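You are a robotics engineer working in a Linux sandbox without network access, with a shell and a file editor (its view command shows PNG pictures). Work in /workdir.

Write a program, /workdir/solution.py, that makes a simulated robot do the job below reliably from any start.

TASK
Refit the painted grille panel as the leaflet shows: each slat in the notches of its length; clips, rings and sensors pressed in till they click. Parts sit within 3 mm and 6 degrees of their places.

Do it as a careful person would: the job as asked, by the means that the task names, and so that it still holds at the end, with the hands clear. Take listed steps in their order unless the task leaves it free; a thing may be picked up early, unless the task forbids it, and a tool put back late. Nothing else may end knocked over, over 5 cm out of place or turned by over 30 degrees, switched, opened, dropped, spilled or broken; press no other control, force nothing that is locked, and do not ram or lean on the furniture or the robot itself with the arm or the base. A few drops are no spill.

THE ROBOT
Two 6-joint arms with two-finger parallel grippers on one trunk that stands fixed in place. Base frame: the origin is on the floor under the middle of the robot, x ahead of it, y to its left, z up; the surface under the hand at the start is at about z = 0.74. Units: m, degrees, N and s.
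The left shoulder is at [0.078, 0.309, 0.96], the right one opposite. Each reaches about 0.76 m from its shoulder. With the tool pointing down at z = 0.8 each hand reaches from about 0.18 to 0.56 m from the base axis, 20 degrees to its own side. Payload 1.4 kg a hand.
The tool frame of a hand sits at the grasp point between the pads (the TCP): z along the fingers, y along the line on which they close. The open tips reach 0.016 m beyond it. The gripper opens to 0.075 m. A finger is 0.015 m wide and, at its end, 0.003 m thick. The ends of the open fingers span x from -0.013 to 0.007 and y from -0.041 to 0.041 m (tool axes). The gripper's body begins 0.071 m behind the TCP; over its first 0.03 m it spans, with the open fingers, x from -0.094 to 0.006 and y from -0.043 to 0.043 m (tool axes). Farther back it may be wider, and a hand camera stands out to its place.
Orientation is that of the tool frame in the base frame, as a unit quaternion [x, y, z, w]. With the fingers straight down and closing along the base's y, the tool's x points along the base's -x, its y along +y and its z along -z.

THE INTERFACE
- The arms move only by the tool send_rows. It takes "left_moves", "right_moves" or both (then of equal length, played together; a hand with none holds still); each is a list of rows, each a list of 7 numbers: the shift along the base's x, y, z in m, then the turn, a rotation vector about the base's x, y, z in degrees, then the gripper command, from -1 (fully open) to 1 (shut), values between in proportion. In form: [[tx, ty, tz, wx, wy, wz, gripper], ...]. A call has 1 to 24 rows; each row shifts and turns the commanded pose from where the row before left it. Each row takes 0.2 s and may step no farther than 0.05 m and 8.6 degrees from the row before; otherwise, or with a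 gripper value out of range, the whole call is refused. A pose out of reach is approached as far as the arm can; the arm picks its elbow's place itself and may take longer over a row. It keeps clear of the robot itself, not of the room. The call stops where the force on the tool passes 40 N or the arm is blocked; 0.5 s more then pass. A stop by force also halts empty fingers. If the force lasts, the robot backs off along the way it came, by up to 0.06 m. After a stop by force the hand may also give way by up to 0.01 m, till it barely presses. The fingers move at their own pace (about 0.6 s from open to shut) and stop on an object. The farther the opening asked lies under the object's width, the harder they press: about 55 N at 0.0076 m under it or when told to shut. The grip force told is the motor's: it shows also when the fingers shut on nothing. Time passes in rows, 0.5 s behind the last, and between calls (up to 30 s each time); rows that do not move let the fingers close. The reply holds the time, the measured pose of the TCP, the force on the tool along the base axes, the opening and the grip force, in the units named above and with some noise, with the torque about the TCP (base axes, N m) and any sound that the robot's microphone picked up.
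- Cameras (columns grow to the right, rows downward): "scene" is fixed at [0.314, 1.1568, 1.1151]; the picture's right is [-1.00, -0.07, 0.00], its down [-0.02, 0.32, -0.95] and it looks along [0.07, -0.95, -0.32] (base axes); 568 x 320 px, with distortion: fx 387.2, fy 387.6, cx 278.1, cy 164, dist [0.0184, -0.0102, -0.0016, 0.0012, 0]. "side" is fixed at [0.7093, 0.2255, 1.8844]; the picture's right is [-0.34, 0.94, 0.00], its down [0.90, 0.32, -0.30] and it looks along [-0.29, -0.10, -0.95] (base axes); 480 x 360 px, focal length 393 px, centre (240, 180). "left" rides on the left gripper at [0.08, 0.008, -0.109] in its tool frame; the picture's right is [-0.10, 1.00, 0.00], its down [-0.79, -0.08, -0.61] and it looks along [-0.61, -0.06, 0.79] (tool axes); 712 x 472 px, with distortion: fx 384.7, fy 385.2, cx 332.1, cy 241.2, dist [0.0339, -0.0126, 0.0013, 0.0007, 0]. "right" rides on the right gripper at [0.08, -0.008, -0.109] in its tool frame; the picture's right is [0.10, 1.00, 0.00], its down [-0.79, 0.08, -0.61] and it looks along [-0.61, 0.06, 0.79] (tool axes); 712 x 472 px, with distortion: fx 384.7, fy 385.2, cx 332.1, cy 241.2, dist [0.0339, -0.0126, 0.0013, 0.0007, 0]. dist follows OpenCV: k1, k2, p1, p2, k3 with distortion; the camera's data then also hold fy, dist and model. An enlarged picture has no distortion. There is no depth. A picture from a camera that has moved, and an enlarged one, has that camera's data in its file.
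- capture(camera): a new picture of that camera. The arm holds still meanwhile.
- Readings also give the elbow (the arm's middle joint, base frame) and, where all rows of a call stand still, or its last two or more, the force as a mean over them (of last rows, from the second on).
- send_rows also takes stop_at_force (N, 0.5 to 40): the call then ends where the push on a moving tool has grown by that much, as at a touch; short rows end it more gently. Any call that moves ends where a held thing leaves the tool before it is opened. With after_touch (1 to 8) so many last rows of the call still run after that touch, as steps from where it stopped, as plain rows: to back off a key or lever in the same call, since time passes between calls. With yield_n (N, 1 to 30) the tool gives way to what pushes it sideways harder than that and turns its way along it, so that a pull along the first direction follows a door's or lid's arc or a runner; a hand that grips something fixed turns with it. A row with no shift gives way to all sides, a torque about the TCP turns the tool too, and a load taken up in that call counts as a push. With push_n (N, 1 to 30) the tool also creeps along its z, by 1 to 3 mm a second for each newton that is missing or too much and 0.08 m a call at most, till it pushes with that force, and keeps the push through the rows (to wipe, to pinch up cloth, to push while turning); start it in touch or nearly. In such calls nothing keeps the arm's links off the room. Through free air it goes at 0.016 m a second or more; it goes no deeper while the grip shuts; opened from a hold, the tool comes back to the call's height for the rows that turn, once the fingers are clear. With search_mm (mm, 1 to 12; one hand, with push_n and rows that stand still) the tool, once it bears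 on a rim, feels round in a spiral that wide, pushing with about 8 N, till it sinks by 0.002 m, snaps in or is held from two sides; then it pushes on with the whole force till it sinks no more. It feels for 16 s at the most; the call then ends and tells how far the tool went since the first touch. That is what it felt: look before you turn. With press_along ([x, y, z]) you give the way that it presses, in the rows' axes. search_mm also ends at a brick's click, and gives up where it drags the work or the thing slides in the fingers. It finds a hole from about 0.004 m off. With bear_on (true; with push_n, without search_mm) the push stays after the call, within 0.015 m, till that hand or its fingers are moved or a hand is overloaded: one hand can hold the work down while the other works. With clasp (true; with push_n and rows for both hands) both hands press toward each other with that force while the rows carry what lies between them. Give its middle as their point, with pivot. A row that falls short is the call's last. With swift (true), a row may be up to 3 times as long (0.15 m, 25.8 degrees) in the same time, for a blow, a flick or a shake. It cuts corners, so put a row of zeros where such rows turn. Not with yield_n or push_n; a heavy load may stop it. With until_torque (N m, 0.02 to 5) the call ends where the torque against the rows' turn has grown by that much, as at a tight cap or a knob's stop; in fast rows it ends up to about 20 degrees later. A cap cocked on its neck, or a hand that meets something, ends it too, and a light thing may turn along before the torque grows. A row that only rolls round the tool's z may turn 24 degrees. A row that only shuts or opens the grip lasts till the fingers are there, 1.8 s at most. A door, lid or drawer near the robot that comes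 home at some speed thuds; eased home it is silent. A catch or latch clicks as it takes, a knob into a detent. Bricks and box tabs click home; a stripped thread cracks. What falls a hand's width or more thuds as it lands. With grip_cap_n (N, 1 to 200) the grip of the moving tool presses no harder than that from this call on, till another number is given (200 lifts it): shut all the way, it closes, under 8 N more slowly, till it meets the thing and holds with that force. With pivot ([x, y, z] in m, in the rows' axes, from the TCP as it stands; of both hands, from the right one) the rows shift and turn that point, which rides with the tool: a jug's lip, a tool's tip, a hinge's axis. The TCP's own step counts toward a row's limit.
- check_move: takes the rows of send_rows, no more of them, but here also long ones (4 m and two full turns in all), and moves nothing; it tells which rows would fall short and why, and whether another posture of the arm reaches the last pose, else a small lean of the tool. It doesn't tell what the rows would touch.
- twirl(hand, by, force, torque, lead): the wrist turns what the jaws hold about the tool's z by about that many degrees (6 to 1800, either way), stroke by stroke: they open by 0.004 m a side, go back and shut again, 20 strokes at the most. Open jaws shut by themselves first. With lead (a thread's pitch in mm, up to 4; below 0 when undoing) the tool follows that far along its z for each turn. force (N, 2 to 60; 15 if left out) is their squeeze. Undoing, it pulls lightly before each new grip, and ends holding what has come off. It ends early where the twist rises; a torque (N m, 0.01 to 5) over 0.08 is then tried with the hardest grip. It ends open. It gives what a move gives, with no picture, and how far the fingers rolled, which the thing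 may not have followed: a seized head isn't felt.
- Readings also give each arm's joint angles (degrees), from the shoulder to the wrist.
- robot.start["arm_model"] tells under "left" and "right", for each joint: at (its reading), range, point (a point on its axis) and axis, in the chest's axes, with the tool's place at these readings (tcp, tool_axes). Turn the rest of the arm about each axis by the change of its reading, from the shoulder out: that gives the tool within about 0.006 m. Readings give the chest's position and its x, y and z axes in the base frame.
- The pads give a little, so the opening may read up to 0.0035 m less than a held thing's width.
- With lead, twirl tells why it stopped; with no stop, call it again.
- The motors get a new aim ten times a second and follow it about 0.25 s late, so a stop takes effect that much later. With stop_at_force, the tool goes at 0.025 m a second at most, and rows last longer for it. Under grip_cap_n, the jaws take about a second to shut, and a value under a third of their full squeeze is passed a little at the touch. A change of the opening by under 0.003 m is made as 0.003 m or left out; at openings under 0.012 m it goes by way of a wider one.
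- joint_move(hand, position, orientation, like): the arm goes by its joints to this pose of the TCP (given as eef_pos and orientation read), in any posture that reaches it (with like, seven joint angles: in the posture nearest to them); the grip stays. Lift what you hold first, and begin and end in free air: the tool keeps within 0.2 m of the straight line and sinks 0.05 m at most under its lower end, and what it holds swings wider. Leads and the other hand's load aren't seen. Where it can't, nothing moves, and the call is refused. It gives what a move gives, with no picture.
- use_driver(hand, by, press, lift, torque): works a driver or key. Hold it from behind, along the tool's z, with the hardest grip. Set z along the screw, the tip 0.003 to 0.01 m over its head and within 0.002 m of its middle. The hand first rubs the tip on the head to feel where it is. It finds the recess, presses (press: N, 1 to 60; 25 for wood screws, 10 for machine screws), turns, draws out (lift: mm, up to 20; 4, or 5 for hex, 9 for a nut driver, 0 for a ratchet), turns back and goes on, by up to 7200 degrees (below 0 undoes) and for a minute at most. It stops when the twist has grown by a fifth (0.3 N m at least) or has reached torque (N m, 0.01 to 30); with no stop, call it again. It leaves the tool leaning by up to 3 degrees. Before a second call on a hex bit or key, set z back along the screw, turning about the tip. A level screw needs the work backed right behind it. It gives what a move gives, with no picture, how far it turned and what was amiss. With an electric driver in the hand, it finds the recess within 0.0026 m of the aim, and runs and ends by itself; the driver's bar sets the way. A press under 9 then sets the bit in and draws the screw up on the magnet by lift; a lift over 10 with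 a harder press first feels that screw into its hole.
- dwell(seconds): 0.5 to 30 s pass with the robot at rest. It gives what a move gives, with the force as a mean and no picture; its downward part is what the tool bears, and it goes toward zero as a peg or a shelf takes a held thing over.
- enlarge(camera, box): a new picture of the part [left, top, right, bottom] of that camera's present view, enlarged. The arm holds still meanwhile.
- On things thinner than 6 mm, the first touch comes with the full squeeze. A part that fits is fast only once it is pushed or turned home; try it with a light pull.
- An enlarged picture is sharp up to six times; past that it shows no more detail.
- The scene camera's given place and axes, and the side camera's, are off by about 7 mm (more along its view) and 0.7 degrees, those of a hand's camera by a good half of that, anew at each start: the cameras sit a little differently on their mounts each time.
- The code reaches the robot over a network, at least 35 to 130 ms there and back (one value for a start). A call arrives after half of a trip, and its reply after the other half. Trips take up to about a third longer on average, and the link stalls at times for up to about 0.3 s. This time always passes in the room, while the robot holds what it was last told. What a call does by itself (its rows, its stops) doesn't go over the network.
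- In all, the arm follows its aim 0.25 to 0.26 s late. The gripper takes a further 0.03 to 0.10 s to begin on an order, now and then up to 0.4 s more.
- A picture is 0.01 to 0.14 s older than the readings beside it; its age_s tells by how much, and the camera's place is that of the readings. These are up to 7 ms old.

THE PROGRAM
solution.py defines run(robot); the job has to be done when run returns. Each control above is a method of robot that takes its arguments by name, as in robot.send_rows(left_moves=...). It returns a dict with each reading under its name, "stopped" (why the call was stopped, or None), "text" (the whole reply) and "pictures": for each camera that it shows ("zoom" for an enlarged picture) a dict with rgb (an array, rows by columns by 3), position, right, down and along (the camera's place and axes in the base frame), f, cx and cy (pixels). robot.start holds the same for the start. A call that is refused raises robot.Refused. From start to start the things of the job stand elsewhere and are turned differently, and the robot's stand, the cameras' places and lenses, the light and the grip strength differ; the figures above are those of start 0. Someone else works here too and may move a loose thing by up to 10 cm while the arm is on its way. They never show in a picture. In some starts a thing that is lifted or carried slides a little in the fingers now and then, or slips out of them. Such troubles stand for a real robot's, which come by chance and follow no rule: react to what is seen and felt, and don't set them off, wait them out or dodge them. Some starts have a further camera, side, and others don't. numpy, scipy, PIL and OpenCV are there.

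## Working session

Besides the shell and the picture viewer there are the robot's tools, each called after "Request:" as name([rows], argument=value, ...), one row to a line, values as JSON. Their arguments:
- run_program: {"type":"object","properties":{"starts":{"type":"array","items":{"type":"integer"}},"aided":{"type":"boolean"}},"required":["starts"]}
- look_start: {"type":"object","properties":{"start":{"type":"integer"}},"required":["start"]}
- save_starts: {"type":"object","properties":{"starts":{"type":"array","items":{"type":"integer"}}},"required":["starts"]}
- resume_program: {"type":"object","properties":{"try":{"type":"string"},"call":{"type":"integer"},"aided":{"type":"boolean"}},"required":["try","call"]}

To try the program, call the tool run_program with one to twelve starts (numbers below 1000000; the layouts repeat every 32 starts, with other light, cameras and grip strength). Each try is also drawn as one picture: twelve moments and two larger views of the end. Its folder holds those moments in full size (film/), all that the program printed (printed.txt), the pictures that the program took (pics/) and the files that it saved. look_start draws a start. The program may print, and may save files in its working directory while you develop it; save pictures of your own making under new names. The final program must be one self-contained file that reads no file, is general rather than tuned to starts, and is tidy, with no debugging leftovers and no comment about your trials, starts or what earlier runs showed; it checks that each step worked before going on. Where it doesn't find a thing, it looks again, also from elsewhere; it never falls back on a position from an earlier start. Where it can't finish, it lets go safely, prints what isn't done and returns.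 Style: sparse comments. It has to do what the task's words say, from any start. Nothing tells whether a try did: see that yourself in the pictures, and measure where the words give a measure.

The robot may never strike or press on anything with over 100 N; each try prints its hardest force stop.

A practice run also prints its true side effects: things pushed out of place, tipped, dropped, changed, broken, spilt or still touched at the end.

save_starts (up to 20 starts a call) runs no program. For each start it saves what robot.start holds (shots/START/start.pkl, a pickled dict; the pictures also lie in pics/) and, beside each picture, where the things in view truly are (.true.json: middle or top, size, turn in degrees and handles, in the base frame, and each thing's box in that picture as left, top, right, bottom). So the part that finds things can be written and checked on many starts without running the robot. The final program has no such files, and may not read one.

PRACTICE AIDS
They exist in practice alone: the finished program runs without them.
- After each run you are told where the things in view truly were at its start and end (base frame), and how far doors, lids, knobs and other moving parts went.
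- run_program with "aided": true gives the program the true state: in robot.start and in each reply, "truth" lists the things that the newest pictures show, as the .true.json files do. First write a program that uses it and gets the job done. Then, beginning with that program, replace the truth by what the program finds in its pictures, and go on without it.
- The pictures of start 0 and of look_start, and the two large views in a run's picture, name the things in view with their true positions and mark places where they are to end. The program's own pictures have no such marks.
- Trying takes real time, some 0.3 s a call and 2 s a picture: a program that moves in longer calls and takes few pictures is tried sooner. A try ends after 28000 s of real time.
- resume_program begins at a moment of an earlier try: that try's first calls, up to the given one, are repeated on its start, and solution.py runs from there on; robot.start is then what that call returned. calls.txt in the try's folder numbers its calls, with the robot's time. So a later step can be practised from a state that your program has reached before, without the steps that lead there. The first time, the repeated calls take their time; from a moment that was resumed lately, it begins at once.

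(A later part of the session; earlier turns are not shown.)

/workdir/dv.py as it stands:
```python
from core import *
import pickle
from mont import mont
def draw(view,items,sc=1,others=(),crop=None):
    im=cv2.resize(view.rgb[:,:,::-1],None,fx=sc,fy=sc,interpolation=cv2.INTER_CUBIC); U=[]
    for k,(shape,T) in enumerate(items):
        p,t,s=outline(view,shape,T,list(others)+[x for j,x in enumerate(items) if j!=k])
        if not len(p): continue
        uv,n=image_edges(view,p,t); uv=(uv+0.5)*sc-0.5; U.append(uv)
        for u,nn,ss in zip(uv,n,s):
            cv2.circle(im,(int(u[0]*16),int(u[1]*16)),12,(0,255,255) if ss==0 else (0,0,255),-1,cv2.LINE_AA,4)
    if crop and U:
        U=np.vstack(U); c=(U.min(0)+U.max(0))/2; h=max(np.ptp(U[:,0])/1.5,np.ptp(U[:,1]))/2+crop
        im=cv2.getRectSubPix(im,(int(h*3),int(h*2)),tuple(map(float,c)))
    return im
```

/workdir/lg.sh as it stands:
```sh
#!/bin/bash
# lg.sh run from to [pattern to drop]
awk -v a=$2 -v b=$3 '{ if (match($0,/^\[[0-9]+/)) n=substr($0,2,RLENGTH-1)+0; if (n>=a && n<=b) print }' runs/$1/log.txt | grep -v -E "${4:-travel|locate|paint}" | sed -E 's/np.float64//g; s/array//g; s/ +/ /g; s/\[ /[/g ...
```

```bash
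cd /workdir; cat src/i_hands.py src/j_job.py
```

```text
# ---------------------------------------------------------------- taking and putting parts

AIMS = grid(span(4 * MM, 0.4 * MM), span(4 * MM, 0.4 * MM))


def way_out(tool, height):
    """The tool's pose once it has risen, along its pads, till the fingertips are at this height."""
    up = unit(UP - tool[:3, 1] * tool[2, 1])
    return shift(*up * (height - apply(tool, TIP_CORNERS)[:, 2].min())) @ tool


def enters(tips):
    """How likely a part whose tip comes down at each of tips is to enter a seat that lies at each of AIMS."""
    return 1 / (1 + (np.linalg.norm(tips[..., None, :] - AIMS, axis=-1) / (1.4 * MM)) ** 6)


class Hands(Bench):
    def others(self, part):
        return self.fixtures() + self.placed(part)

    def refute(self, part):
        self.refuted.append(part)
        raise Gone(part, "isn't where it was")

    def identify(self, part, kinds):
        """Tells a slat's length from a view that shows both of its ends."""
        views = []
        for _ in range(3):
            views.append(self.view_of(part.middle + grid((-0.15, 0.15), (-0.02, 0.02), [0]) @ spin(heading(part.T[:3, 0]))[:3, :3].T, 0.27, unlike=views))
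            best, *rest = sorted((fit_resting(views[-1], kind, part.T, self.others(part), 10 * MM) for kind in kinds), key=lambda seen: -seen.score)
            note("identify", [(s.kind.name, round(s.score, 2), round(s.sight, 2)) for s in [best] + rest])
            keep("ident%d" % _REC.n, (pack(views[-1]), best.kind.name, best.T))
            if best.score < 0.4:
                self.refute(part)
            part.kind, part.T = best.kind, raised(best.T, part.T[2, 3] - best.T[2, 3])
            if best.sight > 0.97 and all(best.score > 1.12 * other.score for other in rest):
                return
        raise Gone(part, "can't be told from the others")

    def spot(self, arm, part):
        """Measures a resting part from close by. Its apparent size mends the hand's height."""
        view = self.look(arm)
        rise = 1.5 if part.kind.round else 0.3 if view.located or part.kind in SLATS else 2
        seen = fit_resting(view, part.kind, part.T, self.others(part), 12 * MM, rise * MM)
        note("spot", part.kind.name, round(seen.score, 2), getattr(seen, "dev", ""), "moved", ((seen.middle - part.middle) / MM).round(1), view.located)
        keep("spot%d" % _REC.n, (pack(view), part.kind.name, seen.T, part.T))
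        if seen.edges < 0.5 or seen.score < 0.25:
            arm.failures.append(arm.tool)
            self.refute(part)
        higher = seen.middle[2] - part.middle[2]
        part.T, part.score = raised(seen.T, -higher), max(seen.score, part.score)
        arm.error[2] -= higher

    def approach(self, arm, part, prices):
        """Brings the open hand over a part. prices: what each grip will cost afterwards. Returns the pose to grip at."""
        G, own = grips(part.kind)
        limit = np.inf
        for look in range(4):
            cost, poses, openings = takings(arm, part.kind, part.T, G, self.relief())
            cost = cost + own + prices
            if not cost.min() < limit:
                break
            limit = min(limit, cost.min() + 5)
            k = (cost + look * np.linalg.norm(gap(arm.tool, poses)[:, 3:], axis=1) / (5 * DEG)).argmin()
            hover = way_out(poses[k], max(part.corners[:, 2].max() + 14 * MM, TALLEST + 3 * MM))
            miss = gap(arm.tool, hover)
            note("take", arm.side, part.kind.name, "cost", round(cost[k], 1), "tilt", attitude(poses[k]), "miss", (miss / UNITS).round(1))
            if look and norm(miss[:3]) < 14 * MM and norm(miss[3:]) < 12 * DEG:
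                if openings[k] != arm.opening:
                    arm.grip(openings[k])
                arm.settle(hover, 1.2 * MM, tries=2)
                return poses[k]
            self.travel(arm, hover, openings[k])
            self.spot(arm, part)
        raise Trouble(f"a {part.kind.name} can't be reached as planned")

    def take(self, arm, part, prices):
        goal = self.approach(arm, part, prices)
        hover, opening = arm.tool, arm.opening
        blocked = arm.move(goal, pace=10 * MM) or gap(goal, arm.tool)[2] > 6 * MM
        if not blocked:
            arm.settle(goal, 1.0 * MM, tries=2)
            note("at part", (gap(arm.tool, goal) / UNITS).round(1))
            arm.grip(0)
            note("gripped", round(arm.width / MM, 1))
        if blocked or not -4.5 * MM < arm.width - part.kind.width < 0.4 * MM:
            arm.grip(opening)
            arm.withdraw(hover)
            arm.failures.append(goal)
            raise Gone(part, "wasn't gripped")
        hold = squared(part.kind, inv(arm.tool) @ part.T)
        arm.load, arm.hold, arm.origin = part, hold @ spin(np.pi * (hold[0, 0] > 0)), arm.tool
        arm.move(raised(arm.tool, 25 * MM), pace=10 * MM)
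        self.check_hold(arm, first=True)

    def check_hold(self, arm, first=False):
        """Measures how the part lies in the hand, and where the hand is."""
        view, part = self.look(arm), arm.load
        tool = view.T @ inv(arm.mount)
        pads, start = apply(tool, PADS), tool @ arm.hold
        if part.kind.round:
            sigma = np.array([1.5 * MM, 0.5 * MM, 1.2 * MM, 0.7 * DEG, 2 * DEG, 0.7 * DEG])
        else:
            sigma = np.array([1.0 * MM, 0.4 * MM, 0.3 * MM, 0.4 * DEG, 0.2 * DEG, 0.5 * DEG])
        fit = refine([view], part.shape, start, scatter(tool, sigma * (1 if first else 0.5)), pads, self.others(part))
        if fit.score < 0.6:
            swivel = 8 if part.kind.round else 1 if part.kind in SLATS else 4
            slid = pin_down([view], part.shape, start, scatter(tool, (4 * MM, 0.6 * MM, 3 * MM, DEG, swivel * DEG, DEG)), pads, self.others(part), 0.9)
            note("SLID?", round(fit.score, 2), fit.count, round(slid.score, 2), slid.count)
            if slid.score > max(fit.score + 0.2, 0.55) and slid.count > 0.6 * fit.count:
                fit = slid
        note("hold", round(fit.score, 2), fit.count, (gap(shift(*PADS), inv(tool) @ fit.T @ inv(arm.hold) @ shift(*PADS)) / UNITS).round(1), "width", round(arm.width / MM, 1), view.located)
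        keep("hold%d" % _REC.n, (pack(view), part.kind.name, fit.T, start))
        if fit.score < 0.33:
            arm.failures.append(arm.origin)
            raise Trouble(f"a {part.kind.name} lies askew in the fingers")
        part.T, arm.hold = fit.T, inv(tool) @ fit.T
        tell(self, part)  # dev

    def present(self, arm, place, posed, dip=0):
        """Brings the held part to posed(its pose at place), and returns that pose at place, dipped by so many degrees at most."""
        part, target = arm.load, None
        relief = self.relief(part)
        for look in range(4):
            if target is None or np.isinf(berth(arm, raised(target, 3.5 * MM)[None] @ inv(arm.hold), part.kind.width + 4 * MM, relief)[0]):
                cost, poses = puttings(arm, part.kind, raised(place, 2.5 * MM), inv(arm.hold)[None], relief, span(dip, 3))
                note("put", round(cost[0], 1), attitude(poses[0]))
                if np.isinf(cost[0]):
                    arm.failures.append(arm.origin)
                    raise Trouble(f"a {part.kind.name} can't be put in place with this hold")
                target = poses[0] @ arm.hold
                target[:3, 3] = place[:3, 3]
            goal = posed(target) @ inv(arm.hold)
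            miss = gap(arm.tool, goal)
            note("present", "miss", (miss / UNITS).round(1))
            if look and norm(miss[:3]) < 6 * MM and norm(miss[3:]) < 3 * DEG:
                break
            if norm(miss[:3]) < 20 * MM and norm(miss[3:]) < 15 * DEG:
                arm.move(goal)
            else:
                self.travel(arm, goal)
            self.check_hold(arm)
        return target

    def lay_in(self, arm, seat):
        """A long part goes in with the end under the camera first, and is then swung till the other end drops."""
        kind = arm.load.kind
        end = shift(kind.ends[1, 0] + (6 if kind in SLATS else 12.25) * MM)
        short, back = (3, -4) if kind in SLATS else (0, 0)
        entry, turns = kind.entry / MM, np.arange(18) * np.pi / 3

        def posed(target, height=entry + 6, pitch=2.5, along=short, aside=0.0, swing=0.0):
            return target @ end @ shift(along * MM, aside * MM, height * MM) @ spin(swing * DEG) @ turn(1, -pitch * DEG) @ inv(end)

        circling = np.linspace(0.6, 2.4, 18) * [np.sin(turns) * (kind is TRIM), np.cos(turns)]
        first = [(entry + 2,), (entry - 1,), (entry - 3,)] + [(entry - 4 - k / 6, 2.5, short + a, b) for k, (a, b) in enumerate(circling.T)]
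        swings = np.linspace(0.7, 1.4, 18) * np.cos(turns) * (1 if kind in SLATS else 1.6)
        lowering = np.linspace((max(entry - 9, -1), 2), (-3, -0.7), 18)
        second = [(entry - 7,), (entry - 7, 2.5, back)] + [(*low, back, 0, swing) for low, swing in zip(lowering, swings)] + [(-3, -0.3, 0), (-4, 0, 0)]
        for _ in range(3):
            target = self.present(arm, seat, posed)
            arm.move(posed(target, entry + 4) @ inv(arm.hold))
            arm.settle(posed(target, entry + 2) @ inv(arm.hold), 0.7 * MM, tries=3)
            poses = [posed(target, *stance) @ inv(arm.hold) for stance in first + second]
            stopped = arm.trace(poses)
            height = gap(target @ inv(arm.hold), arm.tool)[2]
            note("HEIGHT", kind.name, round(height / MM, 1), (gap(target, arm.load.T) / UNITS).round(1), arm.force)
            tell(self, arm.load)  # dev
            if not stopped:
                arm.trace([poses[-1], raised(arm.tool, -1 * MM)])
                if height < 4 * MM:
                    return
            arm.withdraw(raised(arm.tool, kind.entry + 8 * MM - height))
        arm.failures.append(arm.tool)
        raise Trouble(f"a {kind.name} won't go in")

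    def sink(self, arm, goal, heights):
        """Lowers the hand towards goal by stages, circling a little, for as long as it follows. Returns its height over goal."""
        s = np.linspace(0, 1, 9)
        circling = 0.9 * MM * np.sin(np.pi * s) * [np.cos(3 * np.pi * s), np.sin(3 * np.pi * s)]
        for high, low in zip(heights, heights[1:]):
            stopped = arm.trace(shift(*circling, high + s * (low - high)) @ goal)
            height = gap(goal, arm.tool)[2]
            note("    sink", round(low / MM, 1), (gap(goal, arm.tool) / UNITS).round(1), arm.force)
            if stopped or height > low + 2.6 * MM:
                break
        if not stopped and height > low + 1.5 * MM:
            arm.trace([raised(goal, low), raised(goal, height - 1 * MM)])
        return height

    def feel_in(self, arm, seat):
        """A round part is dipped where its seat is likeliest to be, given where earlier dips met the rim."""
        kind = arm.load.kind
        belief = 1 / (1 + (AIMS ** 2).sum(1) / (1.6 * MM) ** 2) ** 2
        heights = np.r_[kind.entry + 2 * MM, np.linspace(kind.entry - 5 * MM, 0.5 * MM, 1 + int(np.ceil((kind.entry - 5.5 * MM) / (5 * MM))))]
        for dip in range(12):
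            if dip % 3 == 0:
                target = self.present(arm, seat, lambda target: raised(target, kind.entry + 7 * MM), dip=9)
            aim = AIMS[(enters(AIMS) @ belief).argmax()]
            goal = shift(*aim) @ target @ inv(arm.hold)
            arm.move(raised(goal, kind.entry + 3.5 * MM))
            arm.settle(raised(goal, heights[0]), 0.7 * MM, tries=3)
            note("  dip", dip, (aim / MM).round(1), (gap(goal, arm.tool) / UNITS).round(1))
            height = self.sink(arm, goal, heights)
            note("HEIGHT", kind.name, round(height / MM, 1))
            tell(self, arm.load)  # dev
            if height < (kind.entry - 5 * MM if kind.clicks else 4 * MM):
                return
            belief *= 1 - 0.9 * enters(arm.load.T[:2, 3] - seat[:2, 3])
            arm.move(raised(arm.tool, kind.entry + 3.5 * MM - height))
        arm.failures.append(arm.tool)
        raise Trouble(f"a {kind.name} won't go in")

    def push(self, part, force):
        """Presses with the fingertips on a part that stands in its seat. Returns whether it clicked."""
        relief = self.relief(part)
        options = [(*pushings(arm, part, relief), arm) for arm in self.arms]
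        cost, goal, opening, arm = min(options, key=lambda option: option[0] + (option[3].side in self.parked))
        note("push", arm.side, round(cost, 1), attitude(goal))
        if np.isinf(cost):
            raise Trouble(f"a {part.kind.name} can't be pressed")
        hover = raised(goal, 22 * MM)
        self.travel(arm, hover, opening)
        if not self.sits(part, [self.look(arm)]):
            self.confirm(part)
            self.travel(arm, hover, opening)
            self.look(arm)
        arm.move(raised(goal, 10 * MM))
        arm.settle(raised(goal, 8 * MM), 0.8 * MM, tries=2)
        arm.clicked = False
        arm.press(force)
        note("  pushed", (gap(goal, arm.tool) / UNITS).round(1), arm.clicked, arm.force)
        tell(self, part)  # dev
        arm.withdraw(hover)
        return arm.clicked

    def let_go(self, arm):
        part, arm.load = arm.load, None
        arm.grip(part.kind.width + 7 * MM)
        arm.withdraw(way_out(arm.tool, part.corners[:, 2].max() + 14 * MM))

    def put_back(self, arm):
        """Lays the held part down where it was taken."""
        part = arm.load
        self.travel(arm, raised(arm.origin, 30 * MM))
        sunk = max(TABLE - apply(arm.origin @ arm.hold, part.shape.hull)[:, 2].min(), 0)
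        arm.move(raised(arm.origin, sunk + 4 * MM), pace=8 * MM)
        arm.move(raised(arm.origin, sunk), pace=2 * MM)
        self.let_go(arm)
        raise Gone(part, "was put back")

    def lay_down(self, arm, place):
        part = arm.load
        target = self.present(arm, place, lambda target: raised(target, 20 * MM), dip=30 * part.kind.round)
        target = raised(target, TABLE - apply(target, part.shape.hull)[:, 2].min())
        arm.move(raised(target, 3 * MM) @ inv(arm.hold), pace=8 * MM)
        arm.move(raised(target, -1 * MM) @ inv(arm.hold), pace=2 * MM)
        note("  laid down", (gap(target, part.T) / UNITS).round(1), arm.force)
        self.let_go(arm)
        part.T, part.astray = place, False

    def sits(self, part, views):
        """Whether the views show the part in its seat, rather than on the rim or elsewhere."""
        kind, others = part.kind, self.others(part)
        sigma = (MM, MM, 2 * MM, 2 * DEG, 2 * DEG, DEG) if kind.round else (0.6 * MM, 0.6 * MM, MM, 0.5 * DEG, 0.3 * DEG, 0.3 * DEG)
        seated = refine(views, part.shape, part.T, scatter(part.T, sigma), None, others)
        sigma = (2 * MM, 2 * MM, 5 * MM, 5 * DEG, 5 * DEG, DEG) if kind.round else (2 * MM, 2 * MM, 4 * MM, 0.5 * DEG, 2 * DEG, 0.8 * DEG)
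        free = pin_down(views, part.shape, part.T, scatter(part.T, sigma), part.middle, others)
        best = free if free.score > seated.score + 0.06 else seated
        like = np.mean([likeness(view, part.shape, best.T, others)[0] for view in views])
        note("SITS", kind.name, [(round(f.score, 2), f.count, round(kind.apart(f.T, part.T) / MM, 1)) for f in (seated, free)], round(like, 2), [v.located for v in views])
        keep("seat%d" % _REC.n, (pack(views[-1]), kind.name, best.T, part.T, [pack(v) for v in views[:-1]], [(p.kind.name, p.T) for p in self.parts if p is not part]))
        tell(self, part)  # dev
        return best.score * like > 0.4 and kind.apart(best.T, part.T) < kind.entry / 2

    def confirm(self, part):
        """Looks at a part in its seat from two sides, and from a third if these leave a doubt."""
        views = []
        for _ in range(3):
            views.append(self.view_of(apply(part.T, 1.1 * part.shape.hull), 0.25, unlike=views, axis=part.T[:3, 0] * (not part.kind.round)))
            if len(views) > 1 and self.sits(part, views[-2:]):
                return
        raise Gone(part, "isn't in its seat")


# ---------------------------------------------------------------- the job

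class Job(Hands):
    def open_seats(self, kind):
        taken = [part.seat for part in self.parts if part.kind is kind]
        return [k for k in range(len(kind.seats)) if k not in taken]

    def choose(self, parts):
        """The part to fit next: its cost, the part, the number of its seat, the arm and the price of each grip."""
        kind, relief = parts[0].kind, self.relief()
        G, own = grips(kind)
        seats = self.open_seats(kind)
        around = self.relief(parts[0]) if parts[0].astray else relief
        puts = np.array([[puttings(arm, kind, kind.seats[k], G, around)[0] for k in seats] for arm in self.arms])
        takes = np.array([[takings(arm, kind, part.T, G, relief)[0] + own for part in parts] for arm in self.arms])
        costs = (takes[:, :, None] + puts[:, None]).min(3)
        pairs = list(zip(*linear_sum_assignment(np.minimum(costs.min(0), DETOUR + 1))))
        i, j = min(pairs, key=lambda pair: min(costs[:, pair[0], pair[1]].min(), DETOUR + 1 + takes[:, pair[0]].min()) - 5 * parts[pair[0]].score)
        k = costs[:, i, j].argmin()
        note("costs", costs.min(0).round(1).tolist(), i, j, k)
        return costs[k, i, j], parts[i], seats[j], self.arms[k], puts[k, j]

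    def free_places(self, part, rest):
        """Poses on the table, among the parts' first places, with room for the part and the fingers."""
        kind, relief = part.kind, self.relief(part)
        points = grid(span(0.4, 0.02), span(0.6, 0.02))
        points = points[(points @ self.table[:, :2].T + self.table[:, 2]).max(1) < 0]
        room = cv2.distanceTransform((relief.maps[0] == 0).astype(np.uint8), cv2.DIST_L2, 3)
        room = room[tuple(((points - relief.LOW) / MM).astype(int).T)] * MM
        points = thinned(points[room > min(0.07, 0.8 * room.max())], 14)
        yaws = [0.0] if len(yaws_of(kind, rest)) == 1 else np.arange(0, 360 if kind.round else 180, 30) * DEG
        places = np.array([shift(x, y, TABLE) @ spin(yaw) @ kind.rests[rest] for x, y in points for yaw in yaws])
        outline = np.c_[kind.shape.points, np.zeros(len(kind.shape.points))]
        return places[relief.depth(places, outline, 3) < 2 * MM]

    def staging(self, part, seat):
        """Where to lay a part down so that it can go on to its seat: the cost, the arm, the place and the price of each grip."""
        kind, relief = part.kind, self.relief(part)
        G, own = grips(kind)
        overturned = kind.round and part.T[2, 2] < -0.5
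        places = self.free_places(part, -2 if overturned else 0)
        if not len(places):
            return np.inf, None, None, None
        puts = [np.minimum(puttings(arm, kind, kind.seats[seat], G, relief)[0], 30 if overturned else np.inf) for arm in self.arms]
        onward = np.min([(takings(arm, kind, places, G, relief, loose=False)[0] + own + put).min(1) for arm, put in zip(self.arms, puts)], 0)
        best = np.argsort(onward)[:40]
        options = []
        for arm in self.arms:
            costs = takings(arm, kind, part.T, G, self.relief())[0] + own
            prices = np.full((len(best), len(G)), np.inf)
            able = np.isfinite(costs)
            if able.any():
                prices[:, able] = puttings(arm, kind, places[best], G[able], relief, span(24 * overturned, 12))[0]
            totals = (prices + costs).min(1) + 1.5 * onward[best]
            k = totals.argmin()
            options.append((totals[k], arm, places[best[k]], prices[k]))
            note("staging", arm.side, len(places), round(totals[k], 1), round(onward[best[k]], 1), (places[best[k]][:2, 3] / MM).round())
        return min(options, key=lambda option: option[0])

    def secure(self, part, seat, clicked=False):
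        """Makes sure that a part which was put in its seat is home."""
        part.T, part.astray = part.kind.seats[seat], True
        if not part.kind.clicks:
            self.confirm(part)
        elif not any(self.push(part, force) or clicked for force in (27, 30, 30)):
            self.confirm(part)
            print(f"A {part.kind.name} looks home, but no click was heard.")
        part.seat = seat
        for arm in self.arms:
            arm.failures.clear()

    def fit_one(self, family):
        """Takes a part to its seat or, where no one grip will do, to a better place on the table."""
        parts = sorted(self.loose(family), key=lambda part: (not part.astray, -part.score))
        first = parts[0]
        if first.astray or family is SLATS:
            parts = [first]
        if family is SLATS and not (first.astray and self.open_seats(first.kind)):
            self.identify(first, [kind for kind in SLATS if self.open_seats(kind)])
        for seat in self.open_seats(first.kind):
            if first.kind.apart(first.T, first.kind.seats[seat]) < first.kind.entry / 2:
                return self.secure(first, seat)
        cost, part, seat, arm, prices = self.choose(parts)
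        if cost > DETOUR:
            detour, other, place, tolls = self.staging(part, seat)
            if detour < cost:
                self.take(other, part, tolls)
                return self.lay_down(other, place)
        if np.isinf(cost):
            raise Gone(part, "lies where it can't be taken")
        self.take(arm, part, prices)
        arm.clicked = False
        (self.feel_in if part.kind.round else self.lay_in)(arm, part.kind.seats[seat])
        self.let_go(arm)
        self.secure(part, seat, arm.clicked)

    def search(self, family, lost, unlike):
        """Looks from three sides round where a part was last, and returns the views."""
        around, views = lost.middle, []
        for _ in range(3):
            views.append(self.view_of(np.r_[around[:2], TABLE] + grid((-0.1, 0.1), (-0.1, 0.1), [0]), 0.33, unlike=unlike + views))
        keep("search%d" % _REC.n, dict(views=[pack(v) for v in views], lost=(lost.kind.name, lost.T), truth=_REC.last.get("truth"), state=state_of(self)))
        evidence = Evidence(views, around[:2] - 0.18, around[:2] + 0.18, TABLE, self.fixtures())
        seats = [lost.kind.seats[k] for k in self.open_seats(lost.kind)]
        found = find_parts(views, evidence, [family], self.fixtures(), family)
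        found += find_astray(views, lost.kind, around, seats, self.others(lost), self.relief())
        note("found", [(p.kind.name[:9], p.astray, round(float(p.score), 2), p.dev, (p.middle / MM).round().tolist(), round(angle_between(p.T[:3, 2], UP) / DEG)) for p in found])
        self.take_stock(found)
        return views

    def find_again(self, family, lost):
        """Looks round where a part was last, then over the whole table, then round there from elsewhere."""
        views = []
        for widely in (False, True, False):
            if widely:
                self.scan([], family)
            else:
                views += self.search(family, lost, views)
            if sum(part.score > 0.5 for part in self.loose(family)) == self.lacking(family):
                break

    def fit_family(self, family):
        lost = None
        for _ in range(3 * self.lacking(family) + 12):
            try:
                for arm in self.arms:
                    if arm.load is not None:
                        self.put_back(arm)
                if lost is not None or not self.loose(family):
                    self.find_again(family, lost or Part(next(kind for kind in family if self.open_seats(kind)), np.eye(4)))
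                    lost = None
                if not self.loose(family):
                    break
                self.fit_one(family)
            except Trouble as trouble:
                print(f"Trying again: {trouble}.")
                note("TROUBLE", trouble)
                if isinstance(trouble, Gone):
                    lost = trouble.part
                    tell(self, lost)  # dev
                    self.parts.remove(lost)
            save_state(self)  # dev
            if not self.lacking(family):
                return
        raise Trouble(f"a {family[0].name if len(family) == 1 else 'slat'} can't be found or fitted")

    def leave(self):
        """Lays down whatever is held, and takes both hands clear."""
        for arm in sorted(self.arms, key=lambda arm: arm.side in self.parked):
            with contextlib.suppress(Trouble):
                if arm.load is not None:
                    self.put_back(arm)
            with contextlib.suppress(Trouble):
                self.park(arm)


def run(robot):
    job = Job(robot)
    try:
        job.survey()
        for family in FAMILIES:
            job.fit_family(family)
    except Trouble as trouble:
        print(f"Stopped: {trouble}.")
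    finally:
        job.leave()
    undone = [f"{len(job.open_seats(kind))} x {kind.name}" for kind in KINDS if job.open_seats(kind)]
    print("Not fitted: " + ", ".join(undone) + "." if undone else "All parts are fitted.")
```

```bash
cd /workdir; for r in 0 1 4 5 3206 3207 3208 3209; do echo "== $r"; grep -E "TROUBLE|FAILED|DROPPED|PRETEND|Error|cpu" runs/014_start$r/log.txt | sed -E 's/TROUBLE a //; s/ [0-9]+s\]/]/' | cut -c1-60 | tr '\n' ';' | cut -c1-2200; echo; done
```

```text
== 0
[173] side trim isn't in its seat;[321] push clip can't be reached as planned;[430] push clip won't go in;[435] push clip was put back;[702] cpu 57.86542864 rss 290;

== 1
[202] side trim wasn't gripped;[286] push clip can't be reached as planned;[298] push clip lies askew in the fingers;[303] push clip was put back;[313] push clip can't be reached as planned;[317] push clip can't be reached as planned;[688] cpu 59.829819735 rss 294;

== 4
[225] push clip wasn't gripped;[242] push clip lies askew in the fingers;[247] push clip was put back;[255] push clip can't be reached as planned;[321] push clip lies askew in the fingers;[326] push clip was put back;[388] push clip lies askew in the fingers;[393] push clip was put back;[839] cpu 70.123909304 rss 291;

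== 5
[129] short slat isn't in its seat;[182] short slat isn't in its seat;[191] short slat isn't where it was;[199] longest slat isn't where it was;[240] longest slat isn't where it was;[282] longest slat isn't where it was;[332] longest slat isn't where it was;[380] longest slat isn't where it was;[429] longest slat isn't where it was;[482] longest slat isn't where it was;[532] shortest slat isn't where it was;[582] longest slat isn't where it was;[660] longest slat isn't where it was;[674] short slat isn't where it was;[718] longest slat isn't where it was;[726] longest slat isn't where it was;[736] shortest slat isn't where it was;[789] short slat isn't where it was;[799] long slat isn't where it was;[848] short slat isn't where it was;[862] short slat isn't where it was;[862] FAILED a slat can't be found or fitted;[900] side trim won't go in;[905] side trim was put back;[939] side trim isn't in its seat;[984] side trim won't go in;[989] side trim was put back;[1045] push clip can't be reached as planned;[1049] push clip can't be reached as planned;[1139] push clip can't be reached as planned;[1436] parking sensor won't go in;[1441] parking sensor was put back;[1539] parking sensor won't go in;[1544] parking sensor was put back;[1580] cpu 370.026205931 rss 292;

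== 3206
[65] DROPPED shortest slat 6 10 [-54. -34.  35.];[65] shortest slat was dropped on purpose;[71] PRETEND shortest slat;[73] longest slat isn't where it was;[79] PRETEND longest slat;[120] DROPPED long slat 25 31 [  3. -11.  49.];[120] long slat was dropped on purpose;[129] shortest slat isn't where it was;[138] longest slat isn't where it was;IndexError: list index out of range;[145] cpu 45.931968242 rss 296;

== 3207
[63] DROPPED longest slat 9 11 [42. -4. 39.];[63] longest slat was dropped on purpose;[69] PRETEND longest slat;[83] DROPPED shortest slat 7 10 [-41.  -1.  37.];[83] shortest slat was dropped on purpose;[117] PRETEND shortest slat;[128] DROPPED short slat 9 11 [-13.  -7.  35.];[128] short slat was dropped on purpose;[138] shortest slat isn't where it was;[151] short slat isn't where it was;[160] short slat isn't where it was;[168] shortest slat isn't where it was;[177] shortest slat isn't where it was;[185] shortest slat isn't where it was;[193] longest slat isn't where it was;[201] short slat isn't where it was;[211] short slat isn't where it was;[219] longest slat isn't where it was;[229] long slat isn't where it was;[239] long slat isn't where it was;[249] long slat isn't where it was;[259] long slat isn't where it was;[269] short slat isn't where it was;[275] PRETEND short slat;[275] FAILED a slat can't be found or fitted;[288] DROPPED side trim 6 13 [-52. 248.  30.];[288] side trim was dropped on purpose;[305] DROPPED side trim 5 10 [-16. 173.  27.];[305] side trim was dropped on purpose;[321] side trim wasn't gripped;[340] DROPPED side trim 19 20 [   0. -110.   26.];[340] side trim was dropped on purpose;[381] side trim isn't in its seat;[433] side trim isn't in its seat;[489] side trim isn't in its seat;[522] side trim isn't in its seat;[570]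 side trim won't go in;[575] side trim was put back;[609] side trim isn't where it was;[615] PRETEND side trim;[615] FAILED a side trim can't be found or fitted;[618] push clip can't be reached as planned;[645] DROPPED push clip 19 25 [ -69. -134.   31.];[645] push clip was dropped on purpose;[664] DROPPED push clip 18 19 [-58. -95.  29.];[664] push clip was dropped on purpose;[672] push clip can't be reached as planned;[677] push clip isn't where it was;[713] DROPPED push clip 19 22 [-58. -97.  32.];[713] push clip was dropped on purpose;[723] push clip isn't where it was;[789] push clip can't be reached as planned;[791] push clip can't be reached as planned;[793] push clip can't be reached as planned;[795] push clip can't be reached as planned;[797] push clip can't be reached as planned;[799] push clip can't be reac

== 3208
[66] DROPPED long slat 4 12 [-113. -109.   32.];[66] long slat was dropped on purpose;[83] DROPPED long slat 7 11 [ -7. -30.  36.];[83] long slat was dropped on purpose;[89] PRETEND long slat;[117] short slat isn't in its seat;[124] PRETEND short slat;[165] DROPPED shortest slat 6 9 [-38.  -2.  36.];[165] shortest slat was dropped on purpose;[173] longest slat isn't where it was;[183] longest slat isn't where it was;[191] long slat isn't where it was;[200] long slat isn't where it was;IndexError: list index out of range;[208] cpu 71.436394531 rss 294;

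== 3209
[67] DROPPED long slat 27 31 [ 9.  3. 34.];[67] long slat was dropped on purpose;[99] long slat isn't in its seat;[129] long slat isn't in its seat;[137] long slat isn't where it was;[143] PRETEND long slat;[156] DROPPED short slat 5 8 [-12.   3.  35.];[156] short slat was dropped on purpose;[164] short slat isn't where it was;[170] PRETEND short slat;[172] PRETEND shortest slat;[187] DROPPED longest slat 5 13 [-95. -99.  33.];[187] longest slat was dropped on purpose;[197] shortest slat isn't where it was;[205] PRETEND longest slat;[215] DROPPED side trim 11 13 [  2. 110.  47.];[215] side trim was dropped on purpose;[250] side trim isn't in its seat;[289] side trim won't go in;[294] side trim was put back;[315] DROPPED side trim 5 9 [  6. -78.  37.];[315] side trim was dropped on purpose;[376] side trim won't go in;[382] side trim was put back;[403] DROPPED side trim 9 21 [84. 47. 39.];[403] side trim was dropped on purpose;[419] side trim wasn't gripped;[434] side trim wasn't gripped;[447] side trim wasn't gripped;[461] side trim wasn't gripped;[476] side trim can't be reached as planned;[488] side trim wasn't gripped;[502] side trim wasn't gripped;[515] side trim wasn't gripped;[528] side trim wasn't gripped;[588] side trim isn't in its seat;[588] FAILED a side trim can't be found or fitted;[602] DROPPED push clip 12 19 [  62. -263.   33.];[602] push clip was dropped on purpose;[608] PRETEND push clip;[612] push clip can't be reached as planned;[616] push clip can't be reached as planned;[650] DROPPED push clip 14 27 [-55. 252.  30.];[650] push clip was dropped on purpose;[658] push clip can't be reached as planned;[661] push clip can't be reached as planned;[671] DROPPED push clip 13 21 [  14. -153.   32.];[671] push clip was dropped on purpose;[680] push clip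 isn't where it was;[686] PRETEND push clip;[689] push clip can't be reached as planned;[691] push clip can't be reached as planned;[807] DROPPED push clip 9 29 [-95. 250.  27.];[807] push clip was dropped on purpose;[816] push clip isn't where it was;[832] DROPPED push clip 8 23 [-27. 251.  49.];[832] push clip was dropped on purpose;[891] DROPPED fog light 10 21 [ 48. -61.  51.];[891] fog light was dr
```

```bash
cd /workdir; grep -A22 Traceback runs/014_start3206/log.txt | tail -14;  grep -A22 Traceback runs/014_start3208/log.txt | tail -14
```

```text
[144 275s] Traceback (most recent call last):
  File "solution.py", line 2370, in run
    job.fit_family(family)
    ~~~~~~~~~~~~~~^^^^^^^^
  File "solution.py", line 2141, in fit_family
    self.find_again(family, lost or Part(next(kind for kind in family if self.open_seats(kind)), np.eye(4)))
    ~~~~~~~~~~~~~~~^^^^^^^^^^^^^^^^^^^^^^^^^^^^^^^^^^^^^^^^^^^^^^^^^^^^^^^^^^^^^^^^^^^^^^^^^^^^^^^^^^^^^^^^^
  File "solution.py", line 2349, in find_again
    self.pretend(Part(lost.kind, lost.kind.seats[self.open_seats(lost.kind)[0]]))
                                                 ~~~~~~~~~~~~~~~~~~~~~~~~~~^^^
IndexError: list index out of range

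[145 282s] travel left [-342.  341.  211.] miss [-0.2 -1.1  0. ] [-0.1 -0.   0. ] None
[145 282s] cpu 45.931968242 rss 296
[207 391s] Traceback (most recent call last):
  File "solution.py", line 2370, in run
    job.fit_family(family)
    ~~~~~~~~~~~~~~^^^^^^^^
  File "solution.py", line 2141, in fit_family
    self.find_again(family, lost or Part(next(kind for kind in family if self.open_seats(kind)), np.eye(4)))
    ~~~~~~~~~~~~~~~^^^^^^^^^^^^^^^^^^^^^^^^^^^^^^^^^^^^^^^^^^^^^^^^^^^^^^^^^^^^^^^^^^^^^^^^^^^^^^^^^^^^^^^^^
  File "solution.py", line 2349, in find_again
    self.pretend(Part(lost.kind, lost.kind.seats[self.open_seats(lost.kind)[0]]))
                                                 ~~~~~~~~~~~~~~~~~~~~~~~~~~^^^
IndexError: list index out of range

[208 399s] travel left [-335.  326.  208.] miss [-0.8  2.   0.1] [-0.1  0.1  0.7] None
[208 399s] cpu 71.436394531 rss 294
```

```bash
cd /workdir; W=260 ./lg.sh 014_start5 25 200 "travel|locate|paint|present|  take|at part"
```

```text
[52 86s] stock [('shortest ', 0.82, -145, -140), ('long slat', 0.8, -207, -135), ('short sla', 0.76, -217, 100), ('longest s', 0.75, -154, 134), ('side trim', 0.96, -54, 504), ('side trim', 0.89, -104, -248), ('push clip', 0.97, 137, -278), ('push clip', 0.95,
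[54 97s] identify [('shortest slat', (0.62), (1.0)), ('short slat', (0.47), (1.0)), ('long slat', (0.39), (1.0)), ('longest slat', (0.33), (1.0))]
[54 97s] costs [[1.4]] 0 0 0
[54 97s] take left shortest slat cost 1.4 tilt (0, 0, -90) miss [88.8 -468.4 -188.3 -0.5 0.2 -141.8]
[57 107s] spot shortest slat 0.73 (0.73, 1.0, 80) moved [-0.2 0.1 -0.1] True
[57 107s] take left shortest slat cost 1.4 tilt (0, -1, -90) miss [0.5 -6.0 -2.4 -0.4 0.7 0.7]
[62 112s] gripped 9.5
[64 113s] hold 0.8 52 [-0.2 0.2 0.1 0.7 -0.0 -0.2] width 9.5 True
[64 113s] truth-est [9.5 -12.9 -0.5] z 0.774 tilt 1 est 1.8 yaw -2.7
[64 113s] put 1.2 (0, 1, -90)
[66 115s] hold 0.67 25 [-0.3 -0.0 -0.0 0.1 0.0 0.2] width 9.5 True
[66 115s] truth-est [14.3 -16.3 0.4] z 0.796 tilt 2 est 2.5 yaw -2.1
[70 127s] HEIGHT shortest slat -1.8 [-0.2 0.8 -1.9 0.2 0.3 0.] [0.8 -1.7 10.6]
[70 127s] truth-est [14.1 -16.6 1.6] z 0.771 tilt 0 est 0.7 yaw -2.1
[77 137s] SITS shortest slat [(0.51, 172, (1.7)), (0.51, 172, (4.3))] 0.84 [True, True]
[77 137s] truth-est [14.0 -16.3 -0.2] z 0.771 tilt 0 est 0.4 yaw -2.1
[79 139s] identify [('long slat', 0.61, (1.0)), ('longest slat', (0.34), (1.0)), ('short slat', (0.18), (1.0))]
[79 139s] costs [[0.8]] 0 0 1
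[79 139s] take right long slat cost 0.8 tilt (30, -1, 102) miss [44.9 405.5 -187.6 14.8 -30.3 154.5]
[83 150s] spot long slat 0.61 (0.61, 1.0, 62) moved [-0.2 2.6 -0.1] True
[83 150s] take right long slat cost 0.8 tilt (30, -1, 102) miss [2.1 2.6 -2.3 -0.6 0.6 0.]
[88 155s] gripped 9.1
[90 156s] SLID? 0.53 50 0.92 50
[90 156s] hold 0.92 50 [4.2 0.3 2.9 0.7 0.2 -0.] width 9.1 True
[90 156s] truth-est [11.2 -13.0 3.6] z 0.775 tilt 0 est 0.7 yaw -2.1
[90 156s] put 0.0 (30, 1, 90)
[92 159s] hold 0.88 15 [0.0 0.2 -0.0 0.0 -0.0 0.] width 9.1 True
[92 159s] truth-est [14.9 -20.6 4.1] z 0.795 tilt 3 est 2.4 yaw -2.3
[97 171s] HEIGHT long slat -1.4 [-0.0 0.9 -1.1 0.3 -0.2 0.1] [1.3 1.9 -0.1]
[97 171s] truth-est [15.3 -20.3 4.9] z 0.774 tilt 1 est 0.5 yaw -2.2
[104 183s] SITS long slat [(0.51, 139, (2.2)), (0.52, 139, (2.4))] 0.86 [True, True]
[104 183s] truth-est [14.8 -17.1 1.2] z 0.771 tilt 0 est 0.6 yaw -2.1
[107 191s] identify [('short slat', (0.49), (1.0)), ('longest slat', (0.3), (1.0))]
[107 191s] costs [[4.6]] 0 0 0
[107 191s] take left short slat cost 4.6 tilt (0, -16, -91) miss [-12.1 44.6 -106.7 -27.0 -4.7 -94.7]
[109 195s] spot short slat 0.66 (0.66, 1.0, 53) moved [-0.1 -0.6 -0.2] False
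[109 195s] take left short slat cost 4.6 tilt (0, -16, -91) miss [4.4 -0.3 1.6 -0.5 0.3 0.5]
[112 198s] gripped 9.5
[114 199s] hold 0.81 50 [-0.3 -0.1 0.1 0.4 0.0 -0.4] width 9.5 False
[114 199s] truth-est [18.6 -9.0 -0.3] z 0.776 tilt 17 est 17.3 yaw -2.2
[114 199s] put 0.2 (0, 0, -90)
[116 202s] hold 0.7 25 [-0.6 0.0 -0.0 0.0 0.0 0.] width 9.5 True
[116 202s] truth-est [15.0 -14.3 3.1] z 0.793 tilt 2 est 2.8 yaw -2.1
[120 214s] HEIGHT short slat -0.3 [-1.0 -1.0 -0.3 -0.0 0.2 -0.2] [-1.6 2.6 8.6]
[120 214s] truth-est [14.7 -14.1 6.9] z 0.776 tilt 3 est 0.8 yaw -2.9
[127 226s] SITS short slat [(0.31, 149, (3.0)), (0.48, 159, (8.5))] 0.83 [True, True]
[127 226s] truth-est [15.5 -15.9 6.5] z 0.776 tilt 10 est 0.6 yaw -2.0
[129 231s] SITS short slat [(0.37, 128, (1.4)), (0.65, 136, (9.2))] 1.0 [True, True]
[129 231s] truth-est [15.5 -15.8 6.5] z 0.776 tilt 10 est 0.6 yaw -2.0
[129 231s] TROUBLE a short slat isn't in its seat
[129 231s] truth-est [15.5 -15.8 6.5] z 0.776 tilt 10 est 0.6 yaw -2.0
[135 242s] found [('longest s', False, 0.77, (0.77, 1.0, 106), [-154.0, 133.0, -19.0], 0), ('short sla', True, 0.58, (0.6, 0.97, 139, 0.72), [-13.0, 1.0, 11.0], 11)]
[135 242s] stock [('longest s', 0.77, -154, 133), ('short sla', 0.58, -13, 1), ('side trim', 0.96, -54, 504), ('side trim', 0.89, -104, -248), ('push clip', 0.97, 137, -278), ('push clip', 0.95, 147, -145), ('push clip', 0.94, -143, -406), ('push clip', 0.93, 
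[135 242s] costs [[1.4]] 0 0 0
[135 242s] take left short slat cost 1.4 tilt (0, -11, -90) miss [17.1 96.2 -117.9 -14.7 2.4 -169.4]
[138 253s] spot short slat 0.6 (0.6, 1.0, 73) moved [0.1 -0.9 -0.] True
[138 253s] take left short slat cost 1.4 tilt (0, -11, -91) miss [2.2 2.2 0.8 -0.3 0.8 -1.]
[143 258s] gripped 9.1
[145 259s] hold 0.76 30 [-0.7 0.9 0.0 0.1 -0.0 0.3] width 9.1 True
[145 259s] truth-est [13.1 -16.1 -1.4] z 0.8 tilt 11 est 12.3 yaw -1.5
[145 259s] put 0.2 (0, 0, -90)
[147 260s] hold 0.77 29 [-0.0 0.1 -0.0 0.1 0.0 -0.] width 9.1 True
[147 260s] truth-est [14.4 -16.1 -1.4] z 0.79 tilt 5 est 2.7 yaw -2.0
[153 273s] HEIGHT short slat 5.4 [0.3 2.4 5.2 0.2 -0.3 -0.2] [-0.8 -2.2 23.6]
[153 273s] truth-est [13.7 -18.5 2.] z 0.776 tilt 3 est 0.4 yaw -1.8
[156 275s] put 0.2 (0, 0, -90)
[158 276s] hold 0.68 27 [-0.1 -0.0 0.0 0.1 -0.0 0.1] width 9.1 True
[158 276s] truth-est [14.1 -16.5 -1.8] z 0.789 tilt 5 est 1.7 yaw -1.8
[164 286s] stopped stopped in row 6 (left hand): the force on the tool passed its limit at 40 N (the readings are from after the stop); the commanded pose is now the measured one
[164 286s] HEIGHT short slat 7.1 [1.9 -2.1 9.2 -2.6 0.4 0.] [1.3 -2.0 5.2]
[164 286s] truth-est [13.8 -17.7 -2.] z 0.776 tilt 3 est 2.6 yaw -1.1
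[165 287s] put 0.2 (0, 0, -90)
[167 288s] hold 0.61 24 [0.2 -0.1 0.0 0.0 0.0 -0.4] width 9.1 True
[167 288s] truth-est [13.4 -16.1 -3.4] z 0.786 tilt 3 est 2.9 yaw -1.5
[173 301s] HEIGHT short slat 3.3 [0.3 -0.3 3.4 -0.1 0.2 -0.4] [-2.1 0.4 23.5]
[173 301s] truth-est [13.5 -18.8 3.8] z 0.776 tilt 3 est 0.8 yaw -2.7
[180 313s] SITS short slat [(0.39, 150, (3.5)), (0.58, 156, (10.6))] 1.0 [True, True]
[180 313s] truth-est [14.8 -19.0 7.1] z 0.776 tilt 6 est 0.6 yaw -3.0
[182 318s] SITS short slat [(0.35, 131, (2.0)), (0.78, 135, (10.8))] 1.0 [True, True]
[182 318s] truth-est [14.8 -18.9 7.1] z 0.776 tilt 6 est 0.6 yaw -3.0
[182 318s] TROUBLE a short slat isn't in its seat
[182 318s] truth-est [14.8 -18.9 7.1] z 0.776 tilt 6 est 0.6 yaw -3.0
[188 329s] found [('longest s', False, 0.77, (0.77, 1.0, 106), [-153.0, 134.0, -19.0], 1), ('short sla', True, 0.57, (0.59, 0.96, 147, 0.63), [-13.0, -2.0, 4.0], 4)]
[188 329s] stock [('longest s', 0.77, -153, 134), ('short sla', 0.57, -13, -2), ('side trim', 0.96, -54, 504), ('side trim', 0.89, -104, -248), ('push clip', 0.97, 137, -278), ('push clip', 0.95, 147, -145), ('push clip', 0.94, -143, -406), ('push clip', 0.93,
[188 329s] costs [[1.4]] 0 0 0
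[188 329s] take left short slat cost 1.4 tilt (2, -4, -91) miss [12.3 94.8 -120.1 -4.5 -1.6 -170.8]
[191 340s] spot short slat 0.49 (0.49, 1.0, 57) moved [0.1 -3.1 0.] True
[191 340s] TROUBLE a short slat isn't where it was
[191 340s] truth-est [15.4 -17.6 4.2] z 0.776 tilt 6 est 4.4 yaw -2.1
[197 349s] found [('longest s', False, 0.8, (0.86, 1.0, 48), [11.0, -13.0, -19.0], 0), ('short sla', False, 0.79, (0.93, 1.0, 30), [29.0, -33.0, -19.0], 0), ('shortest ', False, 0.74, (0.74, 1.0, 66), [-154.0, 111.0, -19.0], 0), ('long slat', False, 0.55, (0.5
[197 349s] stock [('longest s', 0.8, 11, -13), ('short sla', 0.79, 29, -33), ('side trim', 0.96, -54, 504), ('side trim', 0.89, -104, -248), ('push clip', 0.97, 137, -278), ('push clip', 0.95, 147, -145), ('push clip', 0.94, -143, -406), ('push clip', 0.93, 31
[199 356s] identify [('short slat', 0.0, 0.0), ('longest slat', 0.0, 0.0)]
[199 356s] TROUBLE a longest slat isn't where it was
[199 356s] truth-est [-150.2 130.8 3.1] z 0.751 tilt 0 est 0.6 yaw -3.9
```

```bash
cd /workdir; cat sh.py; python3 sh.py 014_start5 tmp/a.png 2 700 seat127 seat129 seat180 seat182 spot191 hold116
```

```text
# sh.py run out cols sc names... : overlays of kept fits
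from dv import *
import sys
K={k.name:k for k in KINDS}
run,out,cols,w=sys.argv[1],sys.argv[2],int(sys.argv[3]),int(sys.argv[4]); ims=[]
for n in sys.argv[5:]:
    n,*opt=n.split(':'); opt=''.join(opt)
    p,name,T=pickle.load(open(f'runs/{run}/{n}.pkl','rb'))[:3]; v=unpack(p)
    items=[(K[name].shape,T)]+([(PANEL,np.eye(4))] if 'p' in opt else [])
    if 'n' in opt: im=v.rgb[:,:,::-1].copy()
    else: im=draw(v,items,3 if 'c' in opt else 2,others=[] if 'p' in opt else [(PANEL,np.eye(4))],crop=60 if 'c' in opt else None)
    if 'g' in opt: im=(255*(im/255.)**0.6).astype(np.uint8)
    im=np.ascontiguousarray(im); cv2.putText(im,n,(4,int(im.shape[1]/30)),0,im.shape[1]/900,(0,255,0),2); ims.append(im)
mont(ims,out,cols,w)
```

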